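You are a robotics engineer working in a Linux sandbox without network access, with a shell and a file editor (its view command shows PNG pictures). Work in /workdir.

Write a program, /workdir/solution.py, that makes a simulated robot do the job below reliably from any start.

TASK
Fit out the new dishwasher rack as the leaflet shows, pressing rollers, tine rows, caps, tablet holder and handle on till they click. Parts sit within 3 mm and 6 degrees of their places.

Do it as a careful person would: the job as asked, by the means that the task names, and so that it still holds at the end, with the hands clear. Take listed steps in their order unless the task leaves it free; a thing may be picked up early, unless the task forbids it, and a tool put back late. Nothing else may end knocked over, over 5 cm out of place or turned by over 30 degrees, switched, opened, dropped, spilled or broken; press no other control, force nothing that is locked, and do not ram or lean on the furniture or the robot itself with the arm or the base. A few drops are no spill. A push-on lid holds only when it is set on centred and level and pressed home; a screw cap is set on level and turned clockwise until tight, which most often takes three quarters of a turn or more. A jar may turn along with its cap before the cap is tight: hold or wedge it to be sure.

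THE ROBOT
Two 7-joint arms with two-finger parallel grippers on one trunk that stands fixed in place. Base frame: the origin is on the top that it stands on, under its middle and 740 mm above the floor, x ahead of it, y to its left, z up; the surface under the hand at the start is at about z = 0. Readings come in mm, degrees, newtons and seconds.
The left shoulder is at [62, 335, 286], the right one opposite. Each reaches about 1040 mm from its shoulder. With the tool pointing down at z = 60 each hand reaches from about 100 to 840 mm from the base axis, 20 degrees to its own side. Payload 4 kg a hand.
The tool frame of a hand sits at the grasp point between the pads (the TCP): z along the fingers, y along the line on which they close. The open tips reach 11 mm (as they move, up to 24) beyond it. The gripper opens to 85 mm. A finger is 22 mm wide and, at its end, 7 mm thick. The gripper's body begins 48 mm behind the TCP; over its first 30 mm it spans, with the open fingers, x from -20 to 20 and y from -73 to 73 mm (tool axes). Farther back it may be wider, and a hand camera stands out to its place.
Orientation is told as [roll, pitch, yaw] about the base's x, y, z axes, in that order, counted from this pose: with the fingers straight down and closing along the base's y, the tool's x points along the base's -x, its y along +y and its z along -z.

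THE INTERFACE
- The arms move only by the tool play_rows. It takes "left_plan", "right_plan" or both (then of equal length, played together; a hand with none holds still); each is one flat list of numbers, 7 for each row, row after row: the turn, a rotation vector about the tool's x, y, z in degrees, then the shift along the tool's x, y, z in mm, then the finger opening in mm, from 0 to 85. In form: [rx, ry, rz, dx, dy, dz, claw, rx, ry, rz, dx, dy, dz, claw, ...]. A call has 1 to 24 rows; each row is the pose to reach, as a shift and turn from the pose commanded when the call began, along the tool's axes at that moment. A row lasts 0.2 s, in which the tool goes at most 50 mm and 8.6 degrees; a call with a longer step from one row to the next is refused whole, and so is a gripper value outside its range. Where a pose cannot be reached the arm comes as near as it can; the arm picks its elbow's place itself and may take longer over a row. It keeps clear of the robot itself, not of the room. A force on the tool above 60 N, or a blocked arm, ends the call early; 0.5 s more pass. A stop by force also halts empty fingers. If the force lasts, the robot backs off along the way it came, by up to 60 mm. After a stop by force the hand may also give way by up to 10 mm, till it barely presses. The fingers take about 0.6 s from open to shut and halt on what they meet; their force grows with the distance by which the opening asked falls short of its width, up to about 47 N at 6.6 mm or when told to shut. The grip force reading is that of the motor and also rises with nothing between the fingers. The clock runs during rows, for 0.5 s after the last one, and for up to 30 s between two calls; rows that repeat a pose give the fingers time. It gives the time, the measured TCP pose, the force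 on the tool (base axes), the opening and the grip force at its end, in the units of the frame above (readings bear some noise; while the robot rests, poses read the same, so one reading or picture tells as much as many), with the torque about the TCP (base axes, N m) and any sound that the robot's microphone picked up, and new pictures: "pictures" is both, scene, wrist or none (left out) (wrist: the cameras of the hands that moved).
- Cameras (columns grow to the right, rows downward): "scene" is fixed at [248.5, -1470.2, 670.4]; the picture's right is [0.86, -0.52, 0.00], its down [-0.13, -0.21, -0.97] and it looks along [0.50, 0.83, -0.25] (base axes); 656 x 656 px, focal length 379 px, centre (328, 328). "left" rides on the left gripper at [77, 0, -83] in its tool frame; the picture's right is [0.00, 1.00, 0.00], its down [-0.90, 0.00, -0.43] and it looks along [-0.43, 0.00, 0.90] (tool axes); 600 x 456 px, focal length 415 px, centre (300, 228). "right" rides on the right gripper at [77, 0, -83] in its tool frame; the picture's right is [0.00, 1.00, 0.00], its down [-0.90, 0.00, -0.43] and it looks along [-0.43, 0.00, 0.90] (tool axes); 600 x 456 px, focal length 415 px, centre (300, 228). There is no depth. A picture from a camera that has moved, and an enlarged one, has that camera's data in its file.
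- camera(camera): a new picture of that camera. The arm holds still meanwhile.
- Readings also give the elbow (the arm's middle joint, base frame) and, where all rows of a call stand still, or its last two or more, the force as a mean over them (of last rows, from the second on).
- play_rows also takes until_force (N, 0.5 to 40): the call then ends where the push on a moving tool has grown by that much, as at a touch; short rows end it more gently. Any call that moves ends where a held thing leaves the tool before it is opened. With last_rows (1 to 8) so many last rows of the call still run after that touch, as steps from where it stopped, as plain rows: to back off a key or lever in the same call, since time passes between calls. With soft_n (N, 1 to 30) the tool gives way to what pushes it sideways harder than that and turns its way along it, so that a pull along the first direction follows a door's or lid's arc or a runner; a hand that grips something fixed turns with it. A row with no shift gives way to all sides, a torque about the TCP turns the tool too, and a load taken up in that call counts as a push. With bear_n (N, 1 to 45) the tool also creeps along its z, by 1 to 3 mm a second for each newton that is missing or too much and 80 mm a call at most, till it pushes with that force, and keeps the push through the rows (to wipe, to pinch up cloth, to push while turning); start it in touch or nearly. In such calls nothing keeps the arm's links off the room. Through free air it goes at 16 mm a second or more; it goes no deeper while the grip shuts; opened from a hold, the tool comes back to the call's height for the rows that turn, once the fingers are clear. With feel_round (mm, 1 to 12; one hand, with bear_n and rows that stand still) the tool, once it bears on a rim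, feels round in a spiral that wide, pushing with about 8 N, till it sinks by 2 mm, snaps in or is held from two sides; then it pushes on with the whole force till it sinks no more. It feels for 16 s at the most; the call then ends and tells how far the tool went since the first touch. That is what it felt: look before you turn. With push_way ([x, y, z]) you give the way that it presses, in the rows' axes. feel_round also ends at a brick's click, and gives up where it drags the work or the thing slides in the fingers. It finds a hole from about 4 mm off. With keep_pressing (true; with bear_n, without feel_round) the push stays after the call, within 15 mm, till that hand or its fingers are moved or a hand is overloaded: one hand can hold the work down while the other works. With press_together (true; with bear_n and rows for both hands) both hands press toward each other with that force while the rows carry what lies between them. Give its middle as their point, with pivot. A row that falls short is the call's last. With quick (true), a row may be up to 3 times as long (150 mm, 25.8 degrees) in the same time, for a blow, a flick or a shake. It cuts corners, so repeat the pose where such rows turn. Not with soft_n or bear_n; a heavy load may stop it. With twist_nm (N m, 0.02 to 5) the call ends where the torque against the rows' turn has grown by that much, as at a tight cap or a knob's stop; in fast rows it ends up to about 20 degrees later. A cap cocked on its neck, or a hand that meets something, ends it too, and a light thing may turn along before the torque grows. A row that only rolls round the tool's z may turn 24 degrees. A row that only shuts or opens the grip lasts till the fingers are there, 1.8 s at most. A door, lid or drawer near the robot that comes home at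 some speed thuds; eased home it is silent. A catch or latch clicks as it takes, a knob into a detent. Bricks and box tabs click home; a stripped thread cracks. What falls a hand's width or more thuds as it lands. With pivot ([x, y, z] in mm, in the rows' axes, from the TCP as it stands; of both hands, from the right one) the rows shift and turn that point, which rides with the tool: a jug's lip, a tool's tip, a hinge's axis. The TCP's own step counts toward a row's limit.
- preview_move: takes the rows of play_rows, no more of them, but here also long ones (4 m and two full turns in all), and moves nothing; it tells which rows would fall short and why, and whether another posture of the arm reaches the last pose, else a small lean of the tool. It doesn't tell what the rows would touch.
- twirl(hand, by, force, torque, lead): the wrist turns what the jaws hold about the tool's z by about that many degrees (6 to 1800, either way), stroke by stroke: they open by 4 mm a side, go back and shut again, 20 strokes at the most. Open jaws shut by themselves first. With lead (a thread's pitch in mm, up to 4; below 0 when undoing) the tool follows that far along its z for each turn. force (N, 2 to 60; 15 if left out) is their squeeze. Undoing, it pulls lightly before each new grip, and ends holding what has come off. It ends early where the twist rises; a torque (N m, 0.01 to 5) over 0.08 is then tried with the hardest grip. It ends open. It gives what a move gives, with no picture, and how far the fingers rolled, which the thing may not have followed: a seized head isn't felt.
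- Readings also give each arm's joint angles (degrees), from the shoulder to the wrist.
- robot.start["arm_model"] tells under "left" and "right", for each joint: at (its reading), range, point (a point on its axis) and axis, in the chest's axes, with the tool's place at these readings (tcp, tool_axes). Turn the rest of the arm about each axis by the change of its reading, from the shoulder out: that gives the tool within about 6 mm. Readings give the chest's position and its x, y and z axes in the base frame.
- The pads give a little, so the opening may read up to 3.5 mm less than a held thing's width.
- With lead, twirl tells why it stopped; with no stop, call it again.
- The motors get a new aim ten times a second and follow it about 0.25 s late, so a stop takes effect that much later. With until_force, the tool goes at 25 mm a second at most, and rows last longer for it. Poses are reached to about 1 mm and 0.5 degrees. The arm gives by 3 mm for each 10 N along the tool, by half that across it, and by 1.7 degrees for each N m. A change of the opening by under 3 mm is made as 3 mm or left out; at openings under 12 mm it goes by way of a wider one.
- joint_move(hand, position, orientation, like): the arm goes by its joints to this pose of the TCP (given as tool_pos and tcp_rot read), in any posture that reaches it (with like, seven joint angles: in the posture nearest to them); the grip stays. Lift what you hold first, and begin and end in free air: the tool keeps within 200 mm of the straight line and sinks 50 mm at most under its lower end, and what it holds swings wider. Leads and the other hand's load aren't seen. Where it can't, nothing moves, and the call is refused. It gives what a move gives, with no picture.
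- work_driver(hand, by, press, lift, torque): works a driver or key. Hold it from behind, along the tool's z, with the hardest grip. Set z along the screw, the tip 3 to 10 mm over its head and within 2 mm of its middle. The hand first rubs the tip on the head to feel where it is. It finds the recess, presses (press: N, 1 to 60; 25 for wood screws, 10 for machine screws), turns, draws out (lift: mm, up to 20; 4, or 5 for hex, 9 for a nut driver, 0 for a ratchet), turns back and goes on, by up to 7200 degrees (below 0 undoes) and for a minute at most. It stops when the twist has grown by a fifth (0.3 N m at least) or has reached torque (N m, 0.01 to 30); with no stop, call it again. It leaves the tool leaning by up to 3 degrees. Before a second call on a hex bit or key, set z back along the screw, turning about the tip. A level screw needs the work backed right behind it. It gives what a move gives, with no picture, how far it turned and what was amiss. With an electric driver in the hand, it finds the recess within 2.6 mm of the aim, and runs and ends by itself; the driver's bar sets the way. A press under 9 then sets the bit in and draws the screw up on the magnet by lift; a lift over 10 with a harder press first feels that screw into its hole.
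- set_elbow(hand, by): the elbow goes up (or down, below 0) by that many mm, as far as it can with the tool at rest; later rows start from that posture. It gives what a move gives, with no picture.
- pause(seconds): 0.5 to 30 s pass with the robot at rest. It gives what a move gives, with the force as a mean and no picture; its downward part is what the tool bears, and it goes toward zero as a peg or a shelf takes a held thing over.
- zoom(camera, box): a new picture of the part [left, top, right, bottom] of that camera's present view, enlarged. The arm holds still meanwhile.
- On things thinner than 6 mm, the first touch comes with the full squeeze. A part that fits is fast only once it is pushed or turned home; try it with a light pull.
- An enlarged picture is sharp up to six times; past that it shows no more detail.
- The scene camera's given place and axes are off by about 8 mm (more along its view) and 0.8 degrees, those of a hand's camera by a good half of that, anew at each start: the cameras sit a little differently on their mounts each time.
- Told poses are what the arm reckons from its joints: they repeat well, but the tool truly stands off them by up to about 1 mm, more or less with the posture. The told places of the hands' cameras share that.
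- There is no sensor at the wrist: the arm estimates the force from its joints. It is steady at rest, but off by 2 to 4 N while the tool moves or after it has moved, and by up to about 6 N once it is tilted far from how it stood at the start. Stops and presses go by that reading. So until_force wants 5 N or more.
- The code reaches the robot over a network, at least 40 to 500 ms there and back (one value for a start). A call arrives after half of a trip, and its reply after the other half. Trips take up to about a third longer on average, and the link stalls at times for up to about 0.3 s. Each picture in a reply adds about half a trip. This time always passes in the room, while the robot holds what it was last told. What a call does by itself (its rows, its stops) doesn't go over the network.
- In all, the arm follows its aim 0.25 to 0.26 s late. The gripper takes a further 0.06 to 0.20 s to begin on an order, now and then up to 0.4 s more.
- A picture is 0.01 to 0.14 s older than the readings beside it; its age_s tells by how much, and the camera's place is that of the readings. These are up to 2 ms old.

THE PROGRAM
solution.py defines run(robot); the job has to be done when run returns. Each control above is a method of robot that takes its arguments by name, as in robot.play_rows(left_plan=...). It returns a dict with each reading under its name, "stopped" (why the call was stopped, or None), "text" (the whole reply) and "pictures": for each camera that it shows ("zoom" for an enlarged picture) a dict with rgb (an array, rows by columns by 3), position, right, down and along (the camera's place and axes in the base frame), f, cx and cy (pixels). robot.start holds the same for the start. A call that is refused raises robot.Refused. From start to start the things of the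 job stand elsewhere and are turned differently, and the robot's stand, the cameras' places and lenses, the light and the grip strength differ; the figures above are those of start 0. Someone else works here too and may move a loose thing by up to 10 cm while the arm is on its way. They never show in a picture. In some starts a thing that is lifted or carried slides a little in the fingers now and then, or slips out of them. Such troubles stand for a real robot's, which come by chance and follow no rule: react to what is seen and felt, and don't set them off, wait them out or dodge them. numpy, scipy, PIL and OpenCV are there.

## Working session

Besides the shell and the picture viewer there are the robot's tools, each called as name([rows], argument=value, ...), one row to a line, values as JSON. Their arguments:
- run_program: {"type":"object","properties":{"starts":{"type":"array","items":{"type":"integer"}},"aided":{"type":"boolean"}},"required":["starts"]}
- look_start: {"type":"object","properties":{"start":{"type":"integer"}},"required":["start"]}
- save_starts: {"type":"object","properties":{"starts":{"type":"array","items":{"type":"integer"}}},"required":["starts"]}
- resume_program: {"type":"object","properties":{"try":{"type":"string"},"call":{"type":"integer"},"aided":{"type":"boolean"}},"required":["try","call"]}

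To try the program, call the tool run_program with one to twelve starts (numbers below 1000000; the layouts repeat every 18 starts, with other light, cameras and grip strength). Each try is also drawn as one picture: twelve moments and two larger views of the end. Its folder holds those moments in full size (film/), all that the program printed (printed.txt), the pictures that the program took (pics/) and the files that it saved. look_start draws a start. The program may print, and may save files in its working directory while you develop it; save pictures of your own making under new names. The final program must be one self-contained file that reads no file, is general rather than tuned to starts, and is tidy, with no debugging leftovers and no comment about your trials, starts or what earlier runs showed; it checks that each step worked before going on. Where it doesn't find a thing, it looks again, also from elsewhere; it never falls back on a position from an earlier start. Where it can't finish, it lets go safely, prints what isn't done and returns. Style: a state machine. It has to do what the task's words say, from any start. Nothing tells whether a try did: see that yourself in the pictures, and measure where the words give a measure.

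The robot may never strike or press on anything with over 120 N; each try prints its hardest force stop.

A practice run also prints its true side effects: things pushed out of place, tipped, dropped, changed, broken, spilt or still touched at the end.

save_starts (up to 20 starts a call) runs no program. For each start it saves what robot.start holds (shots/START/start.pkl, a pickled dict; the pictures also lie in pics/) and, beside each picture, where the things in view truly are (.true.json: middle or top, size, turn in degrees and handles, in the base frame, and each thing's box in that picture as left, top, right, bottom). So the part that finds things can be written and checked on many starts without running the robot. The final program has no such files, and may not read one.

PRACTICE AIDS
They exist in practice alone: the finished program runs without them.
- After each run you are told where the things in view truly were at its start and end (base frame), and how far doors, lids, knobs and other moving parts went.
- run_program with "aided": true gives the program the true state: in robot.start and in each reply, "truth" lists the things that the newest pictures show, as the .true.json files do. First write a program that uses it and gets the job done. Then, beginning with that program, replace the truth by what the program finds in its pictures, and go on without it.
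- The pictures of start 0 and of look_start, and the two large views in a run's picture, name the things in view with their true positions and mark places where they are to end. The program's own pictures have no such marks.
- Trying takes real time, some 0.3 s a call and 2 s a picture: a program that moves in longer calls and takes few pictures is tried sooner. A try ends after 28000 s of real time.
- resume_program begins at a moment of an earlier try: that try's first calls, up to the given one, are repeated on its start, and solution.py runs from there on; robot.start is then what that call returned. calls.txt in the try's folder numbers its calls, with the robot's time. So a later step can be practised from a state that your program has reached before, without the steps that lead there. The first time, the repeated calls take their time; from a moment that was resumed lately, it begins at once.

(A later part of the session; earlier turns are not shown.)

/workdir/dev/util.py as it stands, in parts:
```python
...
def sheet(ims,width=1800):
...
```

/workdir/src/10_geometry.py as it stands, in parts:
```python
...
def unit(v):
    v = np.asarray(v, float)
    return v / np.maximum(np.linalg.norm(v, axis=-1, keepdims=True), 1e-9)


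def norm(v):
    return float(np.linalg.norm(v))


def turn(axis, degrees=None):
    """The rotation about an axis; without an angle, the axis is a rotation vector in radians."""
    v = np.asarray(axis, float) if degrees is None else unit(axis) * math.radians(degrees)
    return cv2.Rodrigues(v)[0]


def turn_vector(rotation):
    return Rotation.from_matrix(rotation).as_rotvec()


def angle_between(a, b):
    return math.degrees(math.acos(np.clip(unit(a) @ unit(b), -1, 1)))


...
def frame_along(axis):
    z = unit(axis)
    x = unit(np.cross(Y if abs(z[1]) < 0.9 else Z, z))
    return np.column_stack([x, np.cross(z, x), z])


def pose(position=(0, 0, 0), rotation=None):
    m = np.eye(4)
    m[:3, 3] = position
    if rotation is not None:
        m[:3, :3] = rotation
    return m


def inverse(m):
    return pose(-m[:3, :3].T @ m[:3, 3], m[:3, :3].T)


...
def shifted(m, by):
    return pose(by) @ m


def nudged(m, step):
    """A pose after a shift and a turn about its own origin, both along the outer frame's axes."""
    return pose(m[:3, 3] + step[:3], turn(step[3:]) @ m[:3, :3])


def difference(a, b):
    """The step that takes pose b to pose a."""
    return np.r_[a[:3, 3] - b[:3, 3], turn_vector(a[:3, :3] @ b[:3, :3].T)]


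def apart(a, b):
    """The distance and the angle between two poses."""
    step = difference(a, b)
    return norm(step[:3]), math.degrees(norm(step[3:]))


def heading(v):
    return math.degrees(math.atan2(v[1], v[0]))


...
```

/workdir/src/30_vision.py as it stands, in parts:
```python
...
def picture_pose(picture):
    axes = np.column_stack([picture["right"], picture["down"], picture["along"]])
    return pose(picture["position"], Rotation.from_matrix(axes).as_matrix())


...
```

```bash
cd /workdir && cat > dev/e2.py <<'EOF'
import pickle
np.set_printoptions(precision=1,suppress=True,linewidth=170)
DOWN=np.diag([-1.,1,-1])
SH=np.array([60,330,285.7])
def rpy_pose(p,rpy): return pose(p,Rotation.from_euler('xyz',rpy,degrees=True).as_matrix()@DOWN)
def between(a,b,f): return nudged(a,difference(b,a)*f)
def chain(q):
    R=turn(Z,-q[0])@turn(Y,q[1]); e=SH+420.8*R[:,2]
    R=R@turn(Z,q[2])@turn(Y,q[3]); w=e+314.4*R[:,2]
    R=R@turn(Z,q[4])@turn(Y,q[5])@turn(Z,q[6])
    return pose(w+309.5*R[:,2],R@np.diag([-1.,-1,1]))
def solve(m):
    w=m[:3,3]-309.5*m[:3,2]-SH; az=heading(w); d=norm(w); a,b=420.8,314.4
    if not 265<d<728: return []
    c=(d*d-a*a-b*b)/(2*a*b)
    q4=math.acos(c); q2=math.atan2(math.hypot(w[0],w[1]),w[2])-math.atan2(b*math.sin(q4),a+b*c)
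    W=(turn(Z,az)@turn(Y*(q2+q4))).T@m[:3,:3]@np.diag([-1.,-1,1])
    q5,q6,q7=Rotation.from_matrix(W).as_euler('ZYZ',degrees=True)
    out=[]
    for k in (0,1):
        if abs(q5)<120 and abs(q6)<110 and abs(q7)<160: out.append(np.array([-az,math.degrees(q2),0,math.degrees(q4),q5,q6,q7]))
        q5,q6,q7=(q5+360)%360-180,-q6,(q7+360)%360-180
    return out
class Arm:
    def __init__(s,robot,name): s.robot,s.name=robot,name; s.read(robot.start); s.gap=85.
    def read(s,r):
        s.r=r; n=s.name; s.tool=rpy_pose(r[n+'_tool_pos'],r[n+'_tcp_rot']); s.q=np.array(r[n+'_joint angles'])
    def play(s,poses):
        P=[];a=s.tool
        for p in poses:
            d,an=apart(p,a); n=max(1,math.ceil(max(d/45,an/8))); P+=[between(a,p,(i+1)/n) for i in range(n)]; a=p
        while P:
            chunk,P=P[:24],P[24:]; rows=[]
            for p in chunk:
                m=inverse(s.tool)@p; rows+=[*np.degrees(turn_vector(m[:3,:3])),*m[:3,3],s.gap]
            r=s.robot.play_rows(**{s.name+'_plan':[float(v) for v in rows]}); s.read(r)
            d,an=apart(s.tool,chunk[-1])
            if d>3 or an>0.6: print('   short',round(d,1),round(an,1),r['stopped'],[k[:60] for k in r if ' ' in k and 'joint' not in k and 'chest' not in k]); return False
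        return True
    def travel(s,m):
        b=min(solve(m),key=lambda q:np.abs(q-s.q).max()+abs(q[4])); a=s.q.copy()
        n=2
        while True:
            P=[chain(a+(b-a)*i/n) for i in range(n+1)]
            if all(apart(x,y)[0]<44 and apart(x,y)[1]<7.9 for x,y in zip(P,P[1:])): break
            n+=1
        for p in P: p[2,3]=max(p[2,3],170)
        t=s.r['t']; ok=s.play(P[1:])
        print('ok ' if ok else 'BAD',b.round(),s.q.round(),np.round(apart(s.tool,m),1),n,round(s.r['t']-t,1),s.r['left_wrist_force']); return ok
def run(robot):
    L=Arm(robot,'left'); R=Arm(robot,'right')
    R.play([pose((450,-330,300),turn(Z,-90)@DOWN)])
    rng=np.random.default_rng(int(robot.start['left_tool_pos'][0]))
    for i in range(50):
        while True:
            u,v=rng.uniform(200,1100),rng.uniform(-300,-20)
            tilt=rng.choice([0,20,45,45,55]); az=rng.uniform(0,360)
            m=pose(((u-v)/2**.5,(u+v)/2**.5,200),turn(Z,az)@turn(Y,tilt)@turn(Z,rng.choice([0,180]))@DOWN)
            w=m[:3,3]-309.5*m[:3,2]
            if solve(m) and (w[1]-w[0])/2**.5<130: break
        if not L.travel(m): print('     at',m[:3,3],m[:3,2]*100)
EOF
cat src/10_geometry.py dev/e2.py > solution.py
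```

```text
(no output)
```

run_program(starts=[0], aided=true)

```text
start 0: the program ran to its end; ended at 240 s after 64 calls; force stops 0; side effects: none; picture: runs/010_start0/film.png
truly, at the start (base frame, mm): wire rack frame middle [461.0, 394.0, 44.0], turned 46.0 degrees; cutlery holder middle [663.0, 529.0, 35.0], turned 45.0 degrees; cutlery divider middle [722.0, 589.0, 45.0], turned 45.0 degrees; tine row middle [371.0, -10.0, 30.0], turned 45.0 degrees; tine row middle [334.0, 26.0, 30.0], turned 45.0 degrees; tine row middle [298.0, 63.0, 30.0], turned 45.0 degrees; tine row middle [260.0, 126.0, 12.0], turned -124.0 degrees; rack handle middle [167.0, 130.0, 13.0], turned -143.0 degrees; roller clip middle [764.0, 410.0, 21.0], turned 45.0 degrees; roller clip middle [802.0, 449.0, 21.0], turned 45.0 degrees; roller clip middle [841.0, 488.0, 21.0], turned 45.0 degrees; roller clip middle [945.0, 568.0, 9.0], turned -127.0 degrees; prong cap middle [435.0, 118.0, 11.0], turned 173.0 degrees; prong cap middle [298.0, 260.0, 11.0], turned -29.0 degrees; prong cap middle [447.0, 68.0, 11.0], turned -172.0 degrees; prong cap middle [522.0, 96.0, 7.0], turned -4.0 degrees
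truly, at the end (base frame, mm): wire rack frame middle [461.0, 394.0, 44.0], turned 46.0 degrees; cutlery holder middle [663.0, 529.0, 35.0], turned 45.0 degrees; cutlery divider middle [722.0, 589.0, 45.0], turned 45.0 degrees; tine row middle [371.0, -10.0, 30.0], turned 45.0 degrees; tine row middle [334.0, 26.0, 30.0], turned 45.0 degrees; tine row middle [298.0, 63.0, 30.0], turned 45.0 degrees; tine row middle [260.0, 126.0, 12.0], turned -124.0 degrees; rack handle middle [167.0, 130.0, 13.0], turned -143.0 degrees; roller clip middle [764.0, 410.0, 21.0], turned 45.0 degrees; roller clip middle [802.0, 449.0, 21.0], turned 45.0 degrees; roller clip middle [841.0, 488.0, 21.0], turned 45.0 degrees; roller clip middle [945.0, 568.0, 9.0], turned -127.0 degrees; prong cap middle [298.0, 260.0, 11.0], turned -29.0 degrees; prong cap middle [369.0, 192.0, 11.0], turned -58.0 degrees; prong cap middle [317.0, 202.0, 11.0], turned 153.0 degrees; tablet holder middle [758.0, 656.0, 18.0], turned 93.0 degrees
-1.3]
ok  [ -18.   63.    0.   20.    0.   96. -110.] [ -15.   63.   21.   21.  -19.   97. -106.] [1.5 0.1] 13 4.1 [-0.6, 1.0, -0.1]
ok  [32. 24.  0. 96.  0. 60. -8.] [ 23.  25. -12.  96.   6.  60. -14.] [1.3 0.1] 22 5.8 [-0.2, 2.2, 1.4]
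ok  [ 32.  23.   0.  98.   0.  59. 106.] [  4.  29. -41.  97.  21.  62.  86.] [1.1 0.2] 15 3.7 [-1.4, 0.2, 0.2]
ok  [ 19.  26.   0.  93.   0.  61. -59.] [ 23.  26.   5.  93.  -3.  61. -56.] [0.9 0.4] 23 5.2 [1.1, 0.3, -1.4]
ok  [-16.  50.   0.  52.   1.  98.   4.] [-16.  50.   2.  52.   0.  98.   5.] [1.3 0.4] 8 2.4 [-0.6, 0.8, -1.0]
ok  [ -6.  62.   0.  26.  10.  74. 150.] [-10.  64. -19.  25.  29.  76. 145.] [1.3 0.4] 21 5.0 [0.0, 2.3, -0.7]
ok  [-10.  59.   0.  55.  52.  20. -62.] [ -1.  59.  22.  56.   8.  15. -32.] [0.4 0.4] 25 6.2 [0.6, 1.1, -0.8]
ok  [ -2.  53.   0.  60. -29. 102. -40.] [ -5.  53.  -6.  60. -26. 101. -42.] [2.7 0.1] 15 3.6 [-0.1, 1.8, -1.1]
ok  [ 2. 47.  0. 73. 54. 53. 83.] [-3. 47. -9. 73. 60. 57. 80.] [0.3 0.2] 25 6.5 [-1.4, 1.0, -1.1]
ok  [ 58.  29.   0. 108.  42.  71.  40.] [ 44.  32. -21. 108.  50.  78.  32.] [2.7 0.6] 15 3.6 [-0.4, 2.1, -0.1]
ok  [ 37.  33.   0. 101.  33.  80.  34.] [ 29.  34. -11. 101.  37.  83.  30.] [1.2 0.3] 5 1.6 [-1.6, 2.5, -1.7]
ok  [ 10.  31.   0. 106. -50.  65. 132.] [-22.  41. -48. 104. -21.  50. 106.] [1.3 0.3] 16 3.8 [-0.2, 1.5, -1.1]
ok  [ 45.  16.   0. 110.   0.  55.  78.] [ 21.  18. -31. 110.  11.  55.  66.] [1.6 0.5] 9 2.4 [-0.7, 1.9, -2.8]
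ok  [ 6. 49.  0. 52. -0. 80. 66.] [  2.  50. -12.  50.   9.  81.  61.] [1.6 0.3] 11 2.9 [0.2, -0.7, -0.3]
ok  [ 21.  -1.   0. 130.   0.  51. -94.] [ 31.  -2.   9. 131.   1.  51. -95.] [1.3 0.4] 20 4.7 [0.1, 1.7, -0.9]
ok  [ -9.  28.   0.  94. -24.  55. -90.] [  4.  28.  20.  95. -34.  59. -82.] [1.5 0.1] 8 2.9 [-1.1, 3.4, -0.8]
ok  [  14.   32.    0.  104. -104.  -30. -107.] [  17.   32.    6.  104. -108.  -27. -105.] [1.  0.3] 14 4.2 [-0.8, 2.0, -1.7]
ok  [  -8.   36.    0.   94. -115.  -12.  -75.] [ -10.   36.   -2.   94. -113.  -13.  -77.] [1.5 0.4] 5 2.3 [-0.1, 1.8, -1.6]
ok  [  53.   27.    0.   95.   23.   61. -105.] [ 70.  28.  26.  96.   9.  57. -92.] [1.5 0.2] 27 7.5 [0.8, 0.5, 1.0]
ok  [-13.  55.   0.  63. -44.  97. -48.] [-10.  55.   7.  63. -48.  99. -46.] [2.  0.4] 14 3.4 [-0.4, 3.9, -1.9]
ok  [-21.  33.   0. 100. -79.  13. -88.] [ -3.  35.  26. 101. -90.  26. -84.] [1.5 0.1] 15 4.3 [0.4, -0.2, -2.2]
ok  [-21.  26.   0.  98. -22.  63. 115.] [-24.  26.  -4.  98. -20.  63. 114.] [0.2 0.1] 33 7.9 [-1.1, 1.8, -0.5]
```

```bash
cd /workdir && grep -B1 -A1 -E "BAD" runs/010_start0/printed.txt; grep -c ok runs/010_start0/printed.txt; awk '/^ok/' runs/010_start0/printed.txt | head -28 | cut -c1-100
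```

```text
   short 2.9 0.7 None []
BAD [  6.  37.   0.  78.  15.  50. 136.] [  4.  34. -16.  85.  29.  57.  65.] [91.7 52.3] 31 5.5 [-0.7, 1.4, -0.7]
     at [685.2 327.5 200. ] [ 29.7  17.  -94. ]
--
   short 2.2 0.7 None []
BAD [ 8. 42.  0. 64.  0. 74. -3.] [ 14.  43.  13.  63. -10.  75.   4.] [2.2 0.7] 7 2.0 [-1.5, 2.0, -1.1]
     at [640.1 248.3 200. ] [   0.    0. -100.]
   short 2.2 0.7 None []
BAD [ 14.  41.   0.  86. -33.  87. 142.] [ -6.  46. -36.  85. -14.  78. 123.] [2.2 0.7] 19 4.4 [1.1, 3.1, 0.9]
     at [393.6  71.3 200. ] [-57.2 -41.6 -70.7]
47
ok  [ -17.   28.    0.   90.    0.   62. -152.] [  13.   34.   48.   91.  -26.   67. -129.] [0.4 0.2
ok  [-22.  50.   0.  52. -12.  61.  36.] [-23.  50.  -3.  52.  -9.  61.  34.] [0.9 0.3] 25 6.2 [-0.6
ok  [ 30.  18.   0. 111.  19.  36. 133.] [  4.  22. -34. 110.  38.  42. 116.] [1.6 0.3] 22 5.0 [-1.2
ok  [  39.   17.    0.  111.   17.   65. -137.] [  57.   18.   23.  112.   11.   63. -129.] [1.  0.2
ok  [   3.   17.    0.  112.  -13.   33. -150.] [  30.   18.   34.  113.  -32.   37. -132.] [0.6 0.2
ok  [ 17.  32.   0.  82.   0.  65. -28.] [ 19.  32.   2.  82.  -1.  66. -27.] [0.5 0.1] 20 4.6 [0.5,
ok  [-21.  46.   0.  84. -36.  94. 147.] [-45.  55. -46.  83. -10.  83. 122.] [0.7 0.3] 21 4.9 [-0.6
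ok  [ 37.  27.   0. 113.  60.  55.  52.] [ 21.  30. -21. 112.  66.  64.  47.] [0.3 0.4] 19 4.4 [-0.7
ok  [ 11.  24.   0. 120. -61. -14.  47.] [ 31.  25.  27. 121. -12.  -7.  -4.] [0.4 0.6] 23 6.0 [0.2,
ok  [ 46.  11.   0. 116.   0.  53. -21.] [ 57.  11.  14. 117.  -3.  53. -18.] [2.6 0.4] 11 3.5 [0.8,
ok  [  5.  54.   0.  57.  30. 102.  42.] [14. 55. 22. 58. 17. 98. 51.] [0.3 0.1] 11 2.8 [0.0, 1.2, -
ok  [ 30.  25.   0.  95.   0.  60. 135.] [ 15.  27. -22.  94.  12.  61. 124.] [0.6 0.4] 16 3.9 [0.4,
ok  [ 14.  26.   0.  97. -19.  43.  53.] [ 12.  26.  -1.  98. -19.  42.  52.] [1.3 0.3] 15 4.4 [-0.3
ok  [ 47.  17.   0. 133. -92. -36.  46.] [ 84.  20.  47. 134. -95. -19.  49.] [0.9 0.2] 12 3.9 [-1.5
ok  [-15.  53.   0.  68.  21.   4. -22.] [-11.  53.   7.  68. -29.   5.  24.] [2.1 0.2] 26 7.3 [-1.0
ok  [19. 34.  0. 83. 19. 72. 58.] [24. 34.  8. 84. 15. 70. 62.] [2.5 0.3] 16 4.6 [-0.3, 2.3, -0.7]
ok  [-33.  20.   0. 126. -62.  53. -44.] [ -7.  22.  35. 127. -67.  66. -37.] [0.2 0.2] 28 7.0 [-1.4
ok  [-25.  38.   0. 101. -91.  40. -52.] [ -6.  40.  29. 102. -98.  56. -55.] [1.3 0.4] 7 2.2 [-0.3,
ok  [ 41.  -3.   0. 132.  -0.  51. 117.] [ 34.  -3.  -7. 132.  -0.  51. 118.] [0.8 0.2] 41 9.6 [-0.4
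ok  [   8.   38.    0.   90.   59.   51. -109.] [ 38.  48.  53.  91.   8.  34. -71.] [1.4 0.3] 29 7.
ok  [ 19.  10.   0. 117.   0.  53. 160.] [-12.  13. -36. 116.  10.  53. 150.] [0.8 0.4] 33 7.8 [-0.3
ok  [ 11.  50.   0.  66.   5. 109.   6.] [ 17.  50.  13.  66.  -1. 109.  13.] [0.9 0.4] 22 5.1 [-1.1
ok  [35. 37.  0. 93. 48. 69. 53.] [35. 37.  1. 93. 48. 69. 54.] [0.4 0.3] 14 3.4 [-0.9, 3.1, -1.5]
ok  [ 62.   3.   0. 130.  27.  48.  78.] [ 39.   4. -24. 130.  29.  48.  77.] [1.2 0.2] 8 2.5 [1.1, 
ok  [ 13.   7.   0. 126.  27.  40. -79.] [ 23.   7.  11. 126.  25.  40. -76.] [0.6 0.3] 26 6.6 [-0.6
ok  [ -18.   63.    0.   20.    0.   96. -110.] [ -15.   63.   21.   21.  -19.   97. -106.] [1.5 0.1
ok  [32. 24.  0. 96.  0. 60. -8.] [ 23.  25. -12.  96.   6.  60. -14.] [1.3 0.1] 22 5.8 [-0.2, 2.2, 
ok  [ 32.  23.   0.  98.   0.  59. 106.] [  4.  29. -41.  97.  21.  62.  86.] [1.1 0.2] 15 3.7 [-1.4
```

```bash
cd /workdir && cat > src/50_arm.py <<'EOF'


# ---------------------------------------------------------------- the arm

SHOULDER = np.array([60.0, 330.0, 285.7])
UPPER_ARM, FOREARM, HAND = 420.8, 314.4, 309.5
POINTING_DOWN = np.diag([-1.0, 1.0, -1.0])
FLANGE = np.diag([-1.0, -1.0, 1.0])
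OPEN = 85.0


def tool_at(joints):
    """The left tool's pose at these joint angles."""
    upper = turn(Z, -joints[0]) @ turn(Y, joints[1])
    fore = upper @ turn(Z, joints[2]) @ turn(Y, joints[3])
    hand = fore @ turn(Z, joints[4]) @ turn(Y, joints[5]) @ turn(Z, joints[6])
    return pose(SHOULDER + UPPER_ARM * upper[:, 2] + FOREARM * fore[:, 2] + HAND * hand[:, 2], hand @ FLANGE)


def postures(tools):
    """For each of the tool's poses: the joint angles with the elbow up, and how far they are from any limit."""
    wrist = tools[:, :3, 3] - HAND * tools[:, :3, 2] - SHOULDER
    span, azimuth = np.linalg.norm(wrist, axis=1), np.arctan2(wrist[:, 1], wrist[:, 0])
    elbow = np.arccos(np.clip((span ** 2 - UPPER_ARM ** 2 - FOREARM ** 2) / (2 * UPPER_ARM * FOREARM), -1, 1))
    lean = (np.arctan2(np.hypot(wrist[:, 0], wrist[:, 1]), wrist[:, 2])
            - np.arctan2(FOREARM * np.sin(elbow), UPPER_ARM + FOREARM * np.cos(elbow)))
    fore = Rotation.from_euler("ZY", np.column_stack([azimuth, lean + elbow])).as_matrix()
    hand = fore.transpose(0, 2, 1) @ tools[:, :3, :3] @ FLANGE
    sign = np.where(hand[:, 0, 2] < -0.1 * np.abs(hand[:, 1, 2]), -1, 1)
    joints = np.degrees(np.column_stack([
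        -azimuth, lean, 0 * lean, elbow, np.arctan2(sign * hand[:, 1, 2], sign * hand[:, 0, 2]),
        sign * np.arccos(np.clip(hand[:, 2, 2], -1, 1)), np.arctan2(sign * hand[:, 2, 1], -sign * hand[:, 2, 0])]))
    ease = np.min([729 - span, (span - 262) / 2, 111 - np.abs(joints[:, 5]), 162 - np.abs(joints[:, 6]),
                   100 - np.abs(joints[:, 0])], axis=0)
    return joints, ease


def steps_between(start, end, step):
    distance, angle = apart(end, start)
    n = max(1, math.ceil(max(distance / step, angle / min(8.0, step / 3))))
    return [nudged(start, difference(end, start) * (k + 1) / n) for k in range(n)]


class Arm:
    """An arm's readings and moves. Each move is reckoned from where the tool is measured to be."""

    def __init__(self, robot, side):
        self.robot, self.side, self.gap = robot, side, OPEN
        self.read(robot.start)

    def read(self, reply):
        angles = Rotation.from_euler("xyz", reply[self.side + "_tcp_rot"], degrees=True)
        self.tool = pose(reply[self.side + "_tool_pos"], angles.as_matrix() @ POINTING_DOWN)
        self.force = np.array(reply[self.side + "_wrist_force"], float)
        self.joints = np.array(reply[self.side + "_joint angles"], float)
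        self.width, self.stopped = reply[self.side + "_finger_gap"], reply.get("stopped")
        self.heard, self.reply = str(reply.get("heard") or ""), reply

    def play(self, poses, **options):
        back, rows = inverse(self.tool), []
        for step in (back @ p for p in poses):
            rows += [*np.degrees(turn_vector(step[:3, :3])), *step[:3, 3], self.gap]
        self.read(self.robot.play_rows(**{self.side + "_plan": [float(v) for v in rows]}, **options))

    def move(self, *targets, step=45.0, **options):
        """Goes through the targets in straight lines, and tells whether it came to the last."""
        for leg in range(12):
            rows = [(k, p) for k, target in enumerate(targets)
                    for p in steps_between(targets[k - 1] if k else self.tool, target, step)]
            self.play([p for _, p in rows[:24]], **options)
            distance, angle = apart(self.tool, rows[:24][-1][1])
            if self.stopped or distance > 8 or angle > 3:
                return False
            if len(rows) <= 24:
                return True
            targets = targets[rows[24][0]:]
        return False

    def settle(self, target, within=0.3):
        """Takes out what a move has left of the way to the target."""
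        for _ in range(3):
            distance, angle = apart(self.tool, target)
            if distance < within and angle < within:
                break
            self.move(target, step=10.0)

    def shift(self, by, **options):
        return self.move(shifted(self.tool, by), **options)

    def grip(self, gap):
        self.gap = float(np.clip(gap, 0, OPEN))
        self.play([self.tool])
EOF
cat > dev/e3.py <<'EOF'
import pickle
np.set_printoptions(precision=2,suppress=True,linewidth=170)
ALONG=unit([1,1,0]); ACROSS=unit([-1,1,0])
def travel(L,m):
    b=postures(m[None])[0][0]; a=L.joints
    n=max(1,int(np.abs(b-a).max()/7))
    P=[tool_at(a+(b-a)*i/n) for i in range(1,n+1)]
    for p in P[:-1]: p[2,3]=max(p[2,3],min(L.tool[2,3],m[2,3]))
    return L.move(*P)
def viewpoint(L,mount,target,toward,dist,down=None):
    best=None
    C=[];cost=[]
    for tilt in (0,8,16,24,32):
      for az in (range(0,360,45) if tilt else [0]):
        d=frame_along(toward)@turn(Z,az)@turn(Y,tilt)@Z
        for roll in range(0,360,15):
            R=frame_along(d)@turn(Z,roll)
            C.append(pose(np.array(target)-d*dist,R)@inverse(mount)); cost.append(tilt*3+(angle_between(R[:,1],down) if down is not None else 0))
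    C=np.array(C); q,e=postures(C); cost=np.array(cost)+1e3*(e<3)+np.abs(q-L.joints).max(1)*.05
    return C[cost.argmin()]
def run(robot):
    L=Arm(robot,'left'); R=Arm(robot,'right')
    mount=inverse(L.tool)@picture_pose(robot.start['pictures']['left'])
    R.move(pose((450,-330,300),turn(Z,-90)@POINTING_DOWN))
    out=[]
    def shot():
        r=robot.camera(camera='left'); p=dict(r['pictures']['left']); p['truth']=r.get('truth'); p['gap']=L.width; out.append(p); return p
    for u in (970,730,490,250):
        m=viewpoint(L,mount,u*ALONG-120*ACROSS,-Z,500,-ALONG); ok=travel(L,m); e=difference(L.tool,m); p=shot()
        print(ok,e[:3],difference(picture_pose(p)@inverse(mount),m)[:3],m[:3,3],L.joints)
    c=[t['centre'] for p in out for t in (p['truth']['things'] if isinstance(p['truth'],dict) else p['truth']) if 'rack frame' in t['name']][0]; c=np.array([c[0],c[1],20.])
    for toward,down in ((-Z+.5*ALONG,-ACROSS),(-Z+.5*ACROSS,ACROSS),(-Z-.45*ALONG,-ALONG)):
        m=viewpoint(L,mount,c,unit(toward),380,down); ok=travel(L,m); e=difference(L.tool,m); p=shot()
        print(ok,e[:3],difference(picture_pose(p)@inverse(mount),m)[:3],m[:3,3],L.joints)
    pickle.dump((mount,out),open('survey.pkl','wb'))
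EOF
cat src/10_geometry.py src/30_vision.py src/50_arm.py dev/e3.py > solution.py
```

```text
(no output)
```

run_program(starts=[0], aided=true)

```text
start 0: the program ran to its end; ended at 38 s after 18 calls; force stops 0; side effects: none; picture: runs/011_start0/film.png
truly, at the start (base frame, mm): wire rack frame middle [461.0, 394.0, 44.0], turned 46.0 degrees; cutlery holder middle [663.0, 529.0, 35.0], turned 45.0 degrees; cutlery divider middle [722.0, 589.0, 45.0], turned 45.0 degrees; tine row middle [371.0, -10.0, 30.0], turned 45.0 degrees; tine row middle [334.0, 26.0, 30.0], turned 45.0 degrees; tine row middle [298.0, 63.0, 30.0], turned 45.0 degrees; tine row middle [260.0, 126.0, 12.0], turned -124.0 degrees; rack handle middle [167.0, 130.0, 13.0], turned -143.0 degrees; roller clip middle [764.0, 410.0, 21.0], turned 45.0 degrees; roller clip middle [802.0, 449.0, 21.0], turned 45.0 degrees; roller clip middle [841.0, 488.0, 21.0], turned 45.0 degrees; roller clip middle [945.0, 568.0, 9.0], turned -127.0 degrees; prong cap middle [435.0, 118.0, 11.0], turned 173.0 degrees; prong cap middle [298.0, 260.0, 11.0], turned -29.0 degrees; prong cap middle [447.0, 68.0, 11.0], turned -172.0 degrees; prong cap middle [522.0, 96.0, 7.0], turned -4.0 degrees
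truly, at the end (base frame, mm): wire rack frame middle [461.0, 394.0, 44.0], turned 46.0 degrees; cutlery holder middle [663.0, 529.0, 35.0], turned 45.0 degrees; cutlery divider middle [722.0, 589.0, 45.0], turned 45.0 degrees; tine row middle [371.0, -10.0, 30.0], turned 45.0 degrees; tine row middle [334.0, 26.0, 30.0], turned 45.0 degrees; tine row middle [298.0, 63.0, 30.0], turned 45.0 degrees; tine row middle [260.0, 126.0, 12.0], turned -124.0 degrees; rack handle middle [167.0, 130.0, 13.0], turned -143.0 degrees; roller clip middle [764.0, 410.0, 21.0], turned 45.0 degrees; roller clip middle [802.0, 449.0, 21.0], turned 45.0 degrees; roller clip middle [841.0, 488.0, 21.0], turned 45.0 degrees; roller clip middle [945.0, 568.0, 9.0], turned -127.0 degrees; prong cap middle [435.0, 118.0, 11.0], turned 173.0 degrees; prong cap middle [298.0, 260.0, 11.0], turned -29.0 degrees; prong cap middle [369.0, 192.0, 11.0], turned -58.0 degrees; prong cap middle [317.0, 202.0, 11.0], turned 153.0 degrees
True [-0.34  0.72  0.13] [-0.4   0.69  0.58] [746.64 576.28 391.77] [ -9.4  48.2  25.3  23.3  -9.1  86.6 -23.4]
True [ 0.26 -0.67  0.43] [ 0.13 -0.51  0.68] [576.94 406.57 391.77] [ 22.7  15.4  28.2  79.7  10.   67.3 -44. ]
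True [ 0.67 -0.47  0.93] [ 0.63 -0.55  1.06] [407.23 236.87 391.77] [ 49.3   0.1  13.1  96.2  25.5  80.6 -85.2]
True [-0.63  0.64  0.63] [-1.14  0.75  0.82] [237.53  67.16 391.77] [  71.2    7.6   -6.6   88.2   22.4   98.4 -122.1]
True [ 0.34 -0.2  -0.01] [ 0.61 -0.25  0.41] [380.06 261.5  245.71] [ 22.1  25.4 -25.7 104.1  37.4  87.4 149.1]
True [ 0.46  0.27 -0.31] [0.13 0.54 0.11] [526.14 330.93 278.51] [ 4.7 24.   8.  81.3 -3.5 76.6 51.5]
True [-0.77 -0.86  0.72] [-0.76 -0.84  1.01] [519.07 449.16 281.98] [  7.4  24.9  32.   82.2 -11.4  75.9 -22.7]
```

```bash
cd /workdir && python3 -c "
import cv2,numpy as np
exec(open('dev/util.py').read())
m,P=pickle.load(open('runs/011_start0/survey.pkl','rb'))
cv2.imwrite('/tmp/s.png',sheet([p['rgb'][...,::-1] for p in P],1800))
print(P[0].keys()); print([ (t['name'],t['size']) for t in P[3]['truth']] if isinstance(P[3]['truth'],list) else P[3]['truth'])
"
```

```text
dict_keys(['position', 'right', 'down', 'along', 'f', 'cx', 'cy', 'age_s', 'rgb', 'truth', 'gap'])
[('wire rack frame', [320.0, 220.0, 88.0]), ('cutlery holder', [56.0, 100.0, 62.0]), ('cutlery divider', [47.0, 91.0, 82.0]), ('tine row', [141.0, 17.0, 52.0]), ('tine row', [141.0, 17.0, 52.0]), ('tine row', [141.0, 17.0, 52.0]), ('tine row', [141.0, 17.0, 52.0]), ('rack handle', [85.0, 17.0, 22.0]), ('roller clip', [17.0, 68.0, 33.0]), ('roller clip', [17.0, 68.0, 33.0]), ('roller clip', [17.0, 68.0, 33.0]), ('roller clip', [17.0, 68.0, 33.0]), ('prong cap', [14.0, 14.0, 19.0]), ('prong cap', [14.0, 14.0, 19.0]), ('prong cap', [14.0, 14.0, 19.0]), ('prong cap', [14.0, 14.0, 19.0])]
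```

View /tmp/s.png

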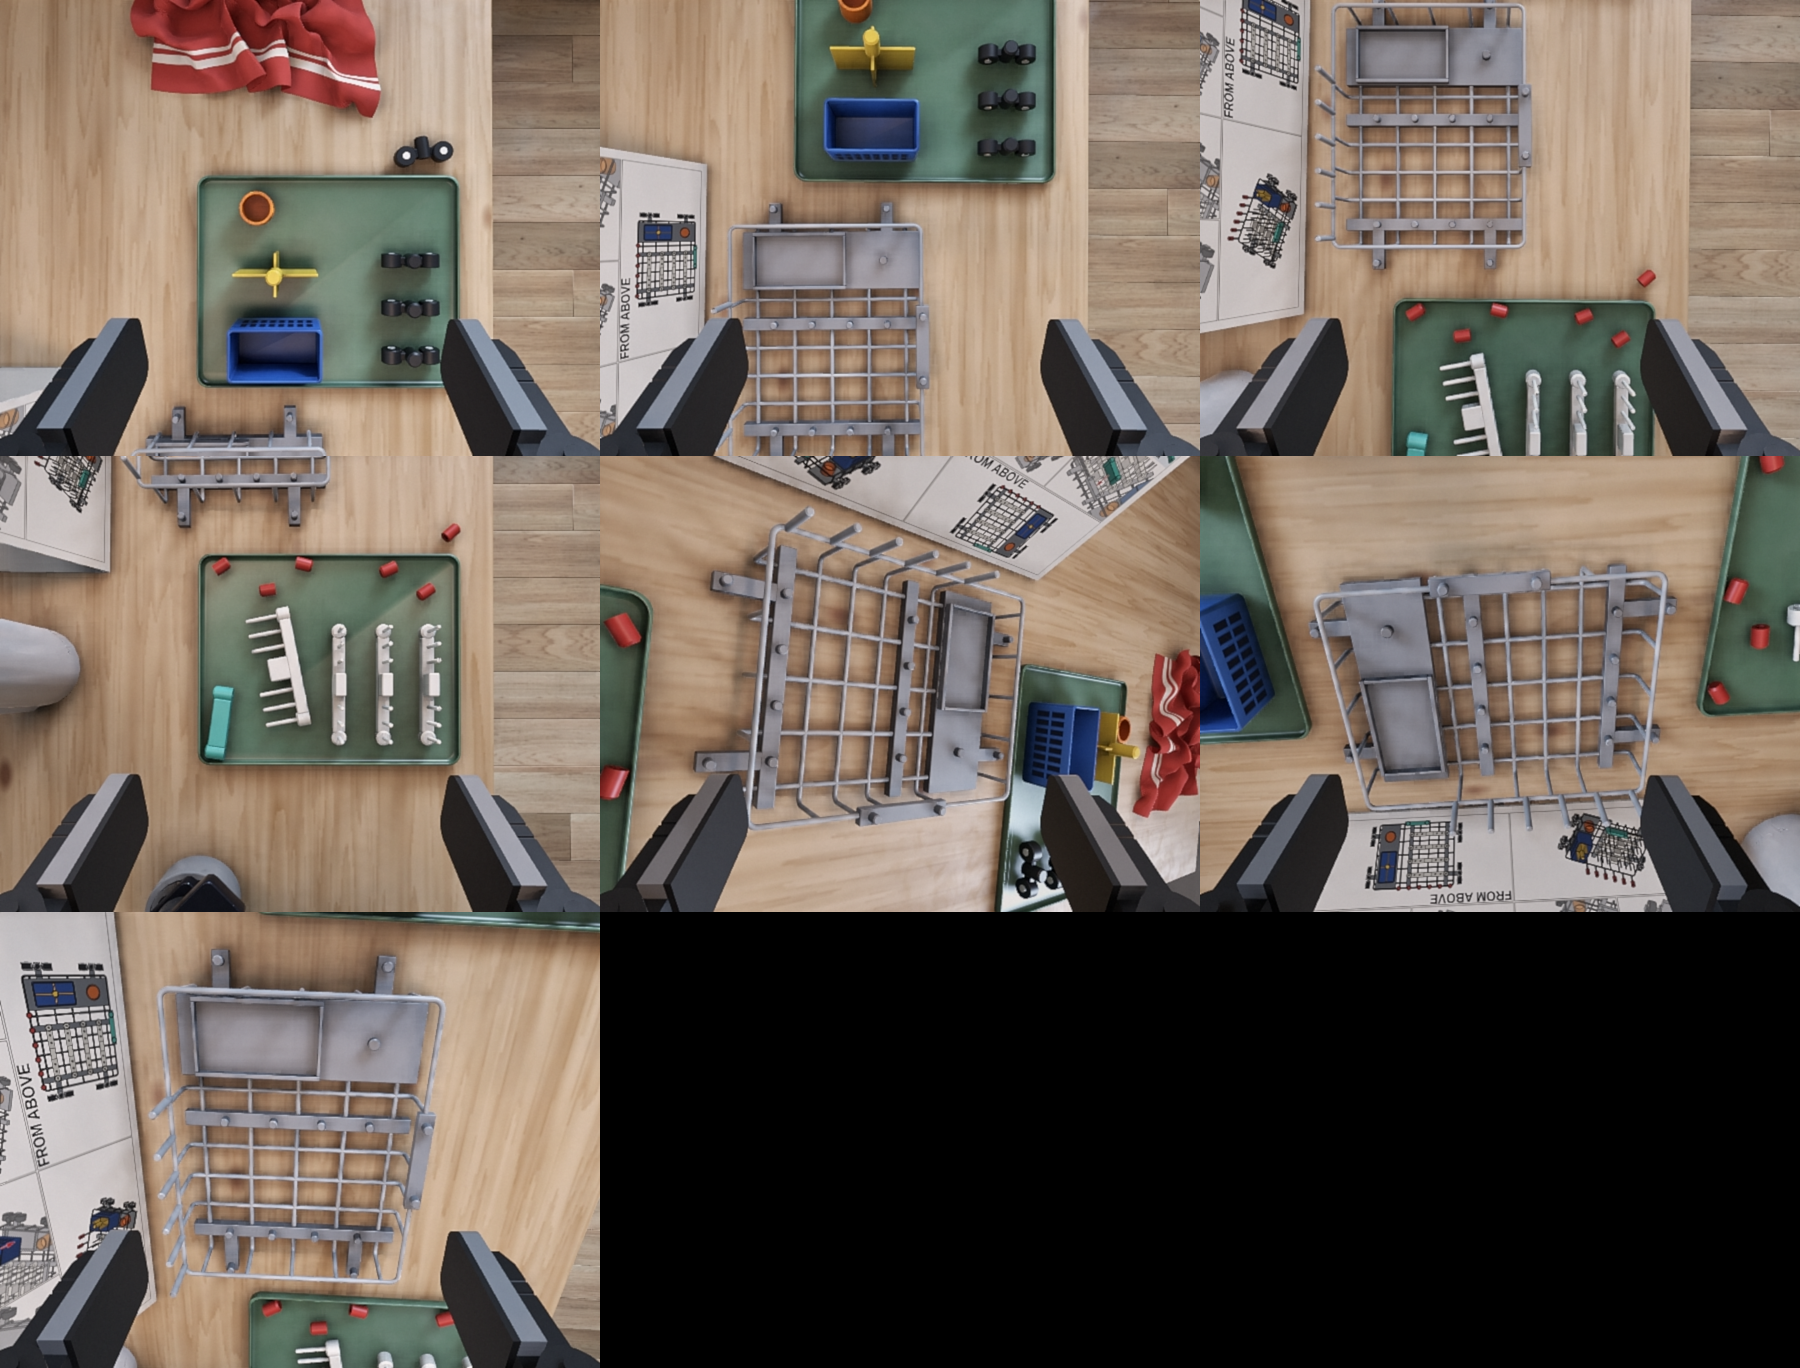

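```bash
cd /workdir && sed -i 's/^        print(ok.*$/        assert ok/' dev/e3.py && cat src/10_geometry.py src/30_vision.py src/50_arm.py dev/e3.py > solution.py
```

```text
(no output)
```

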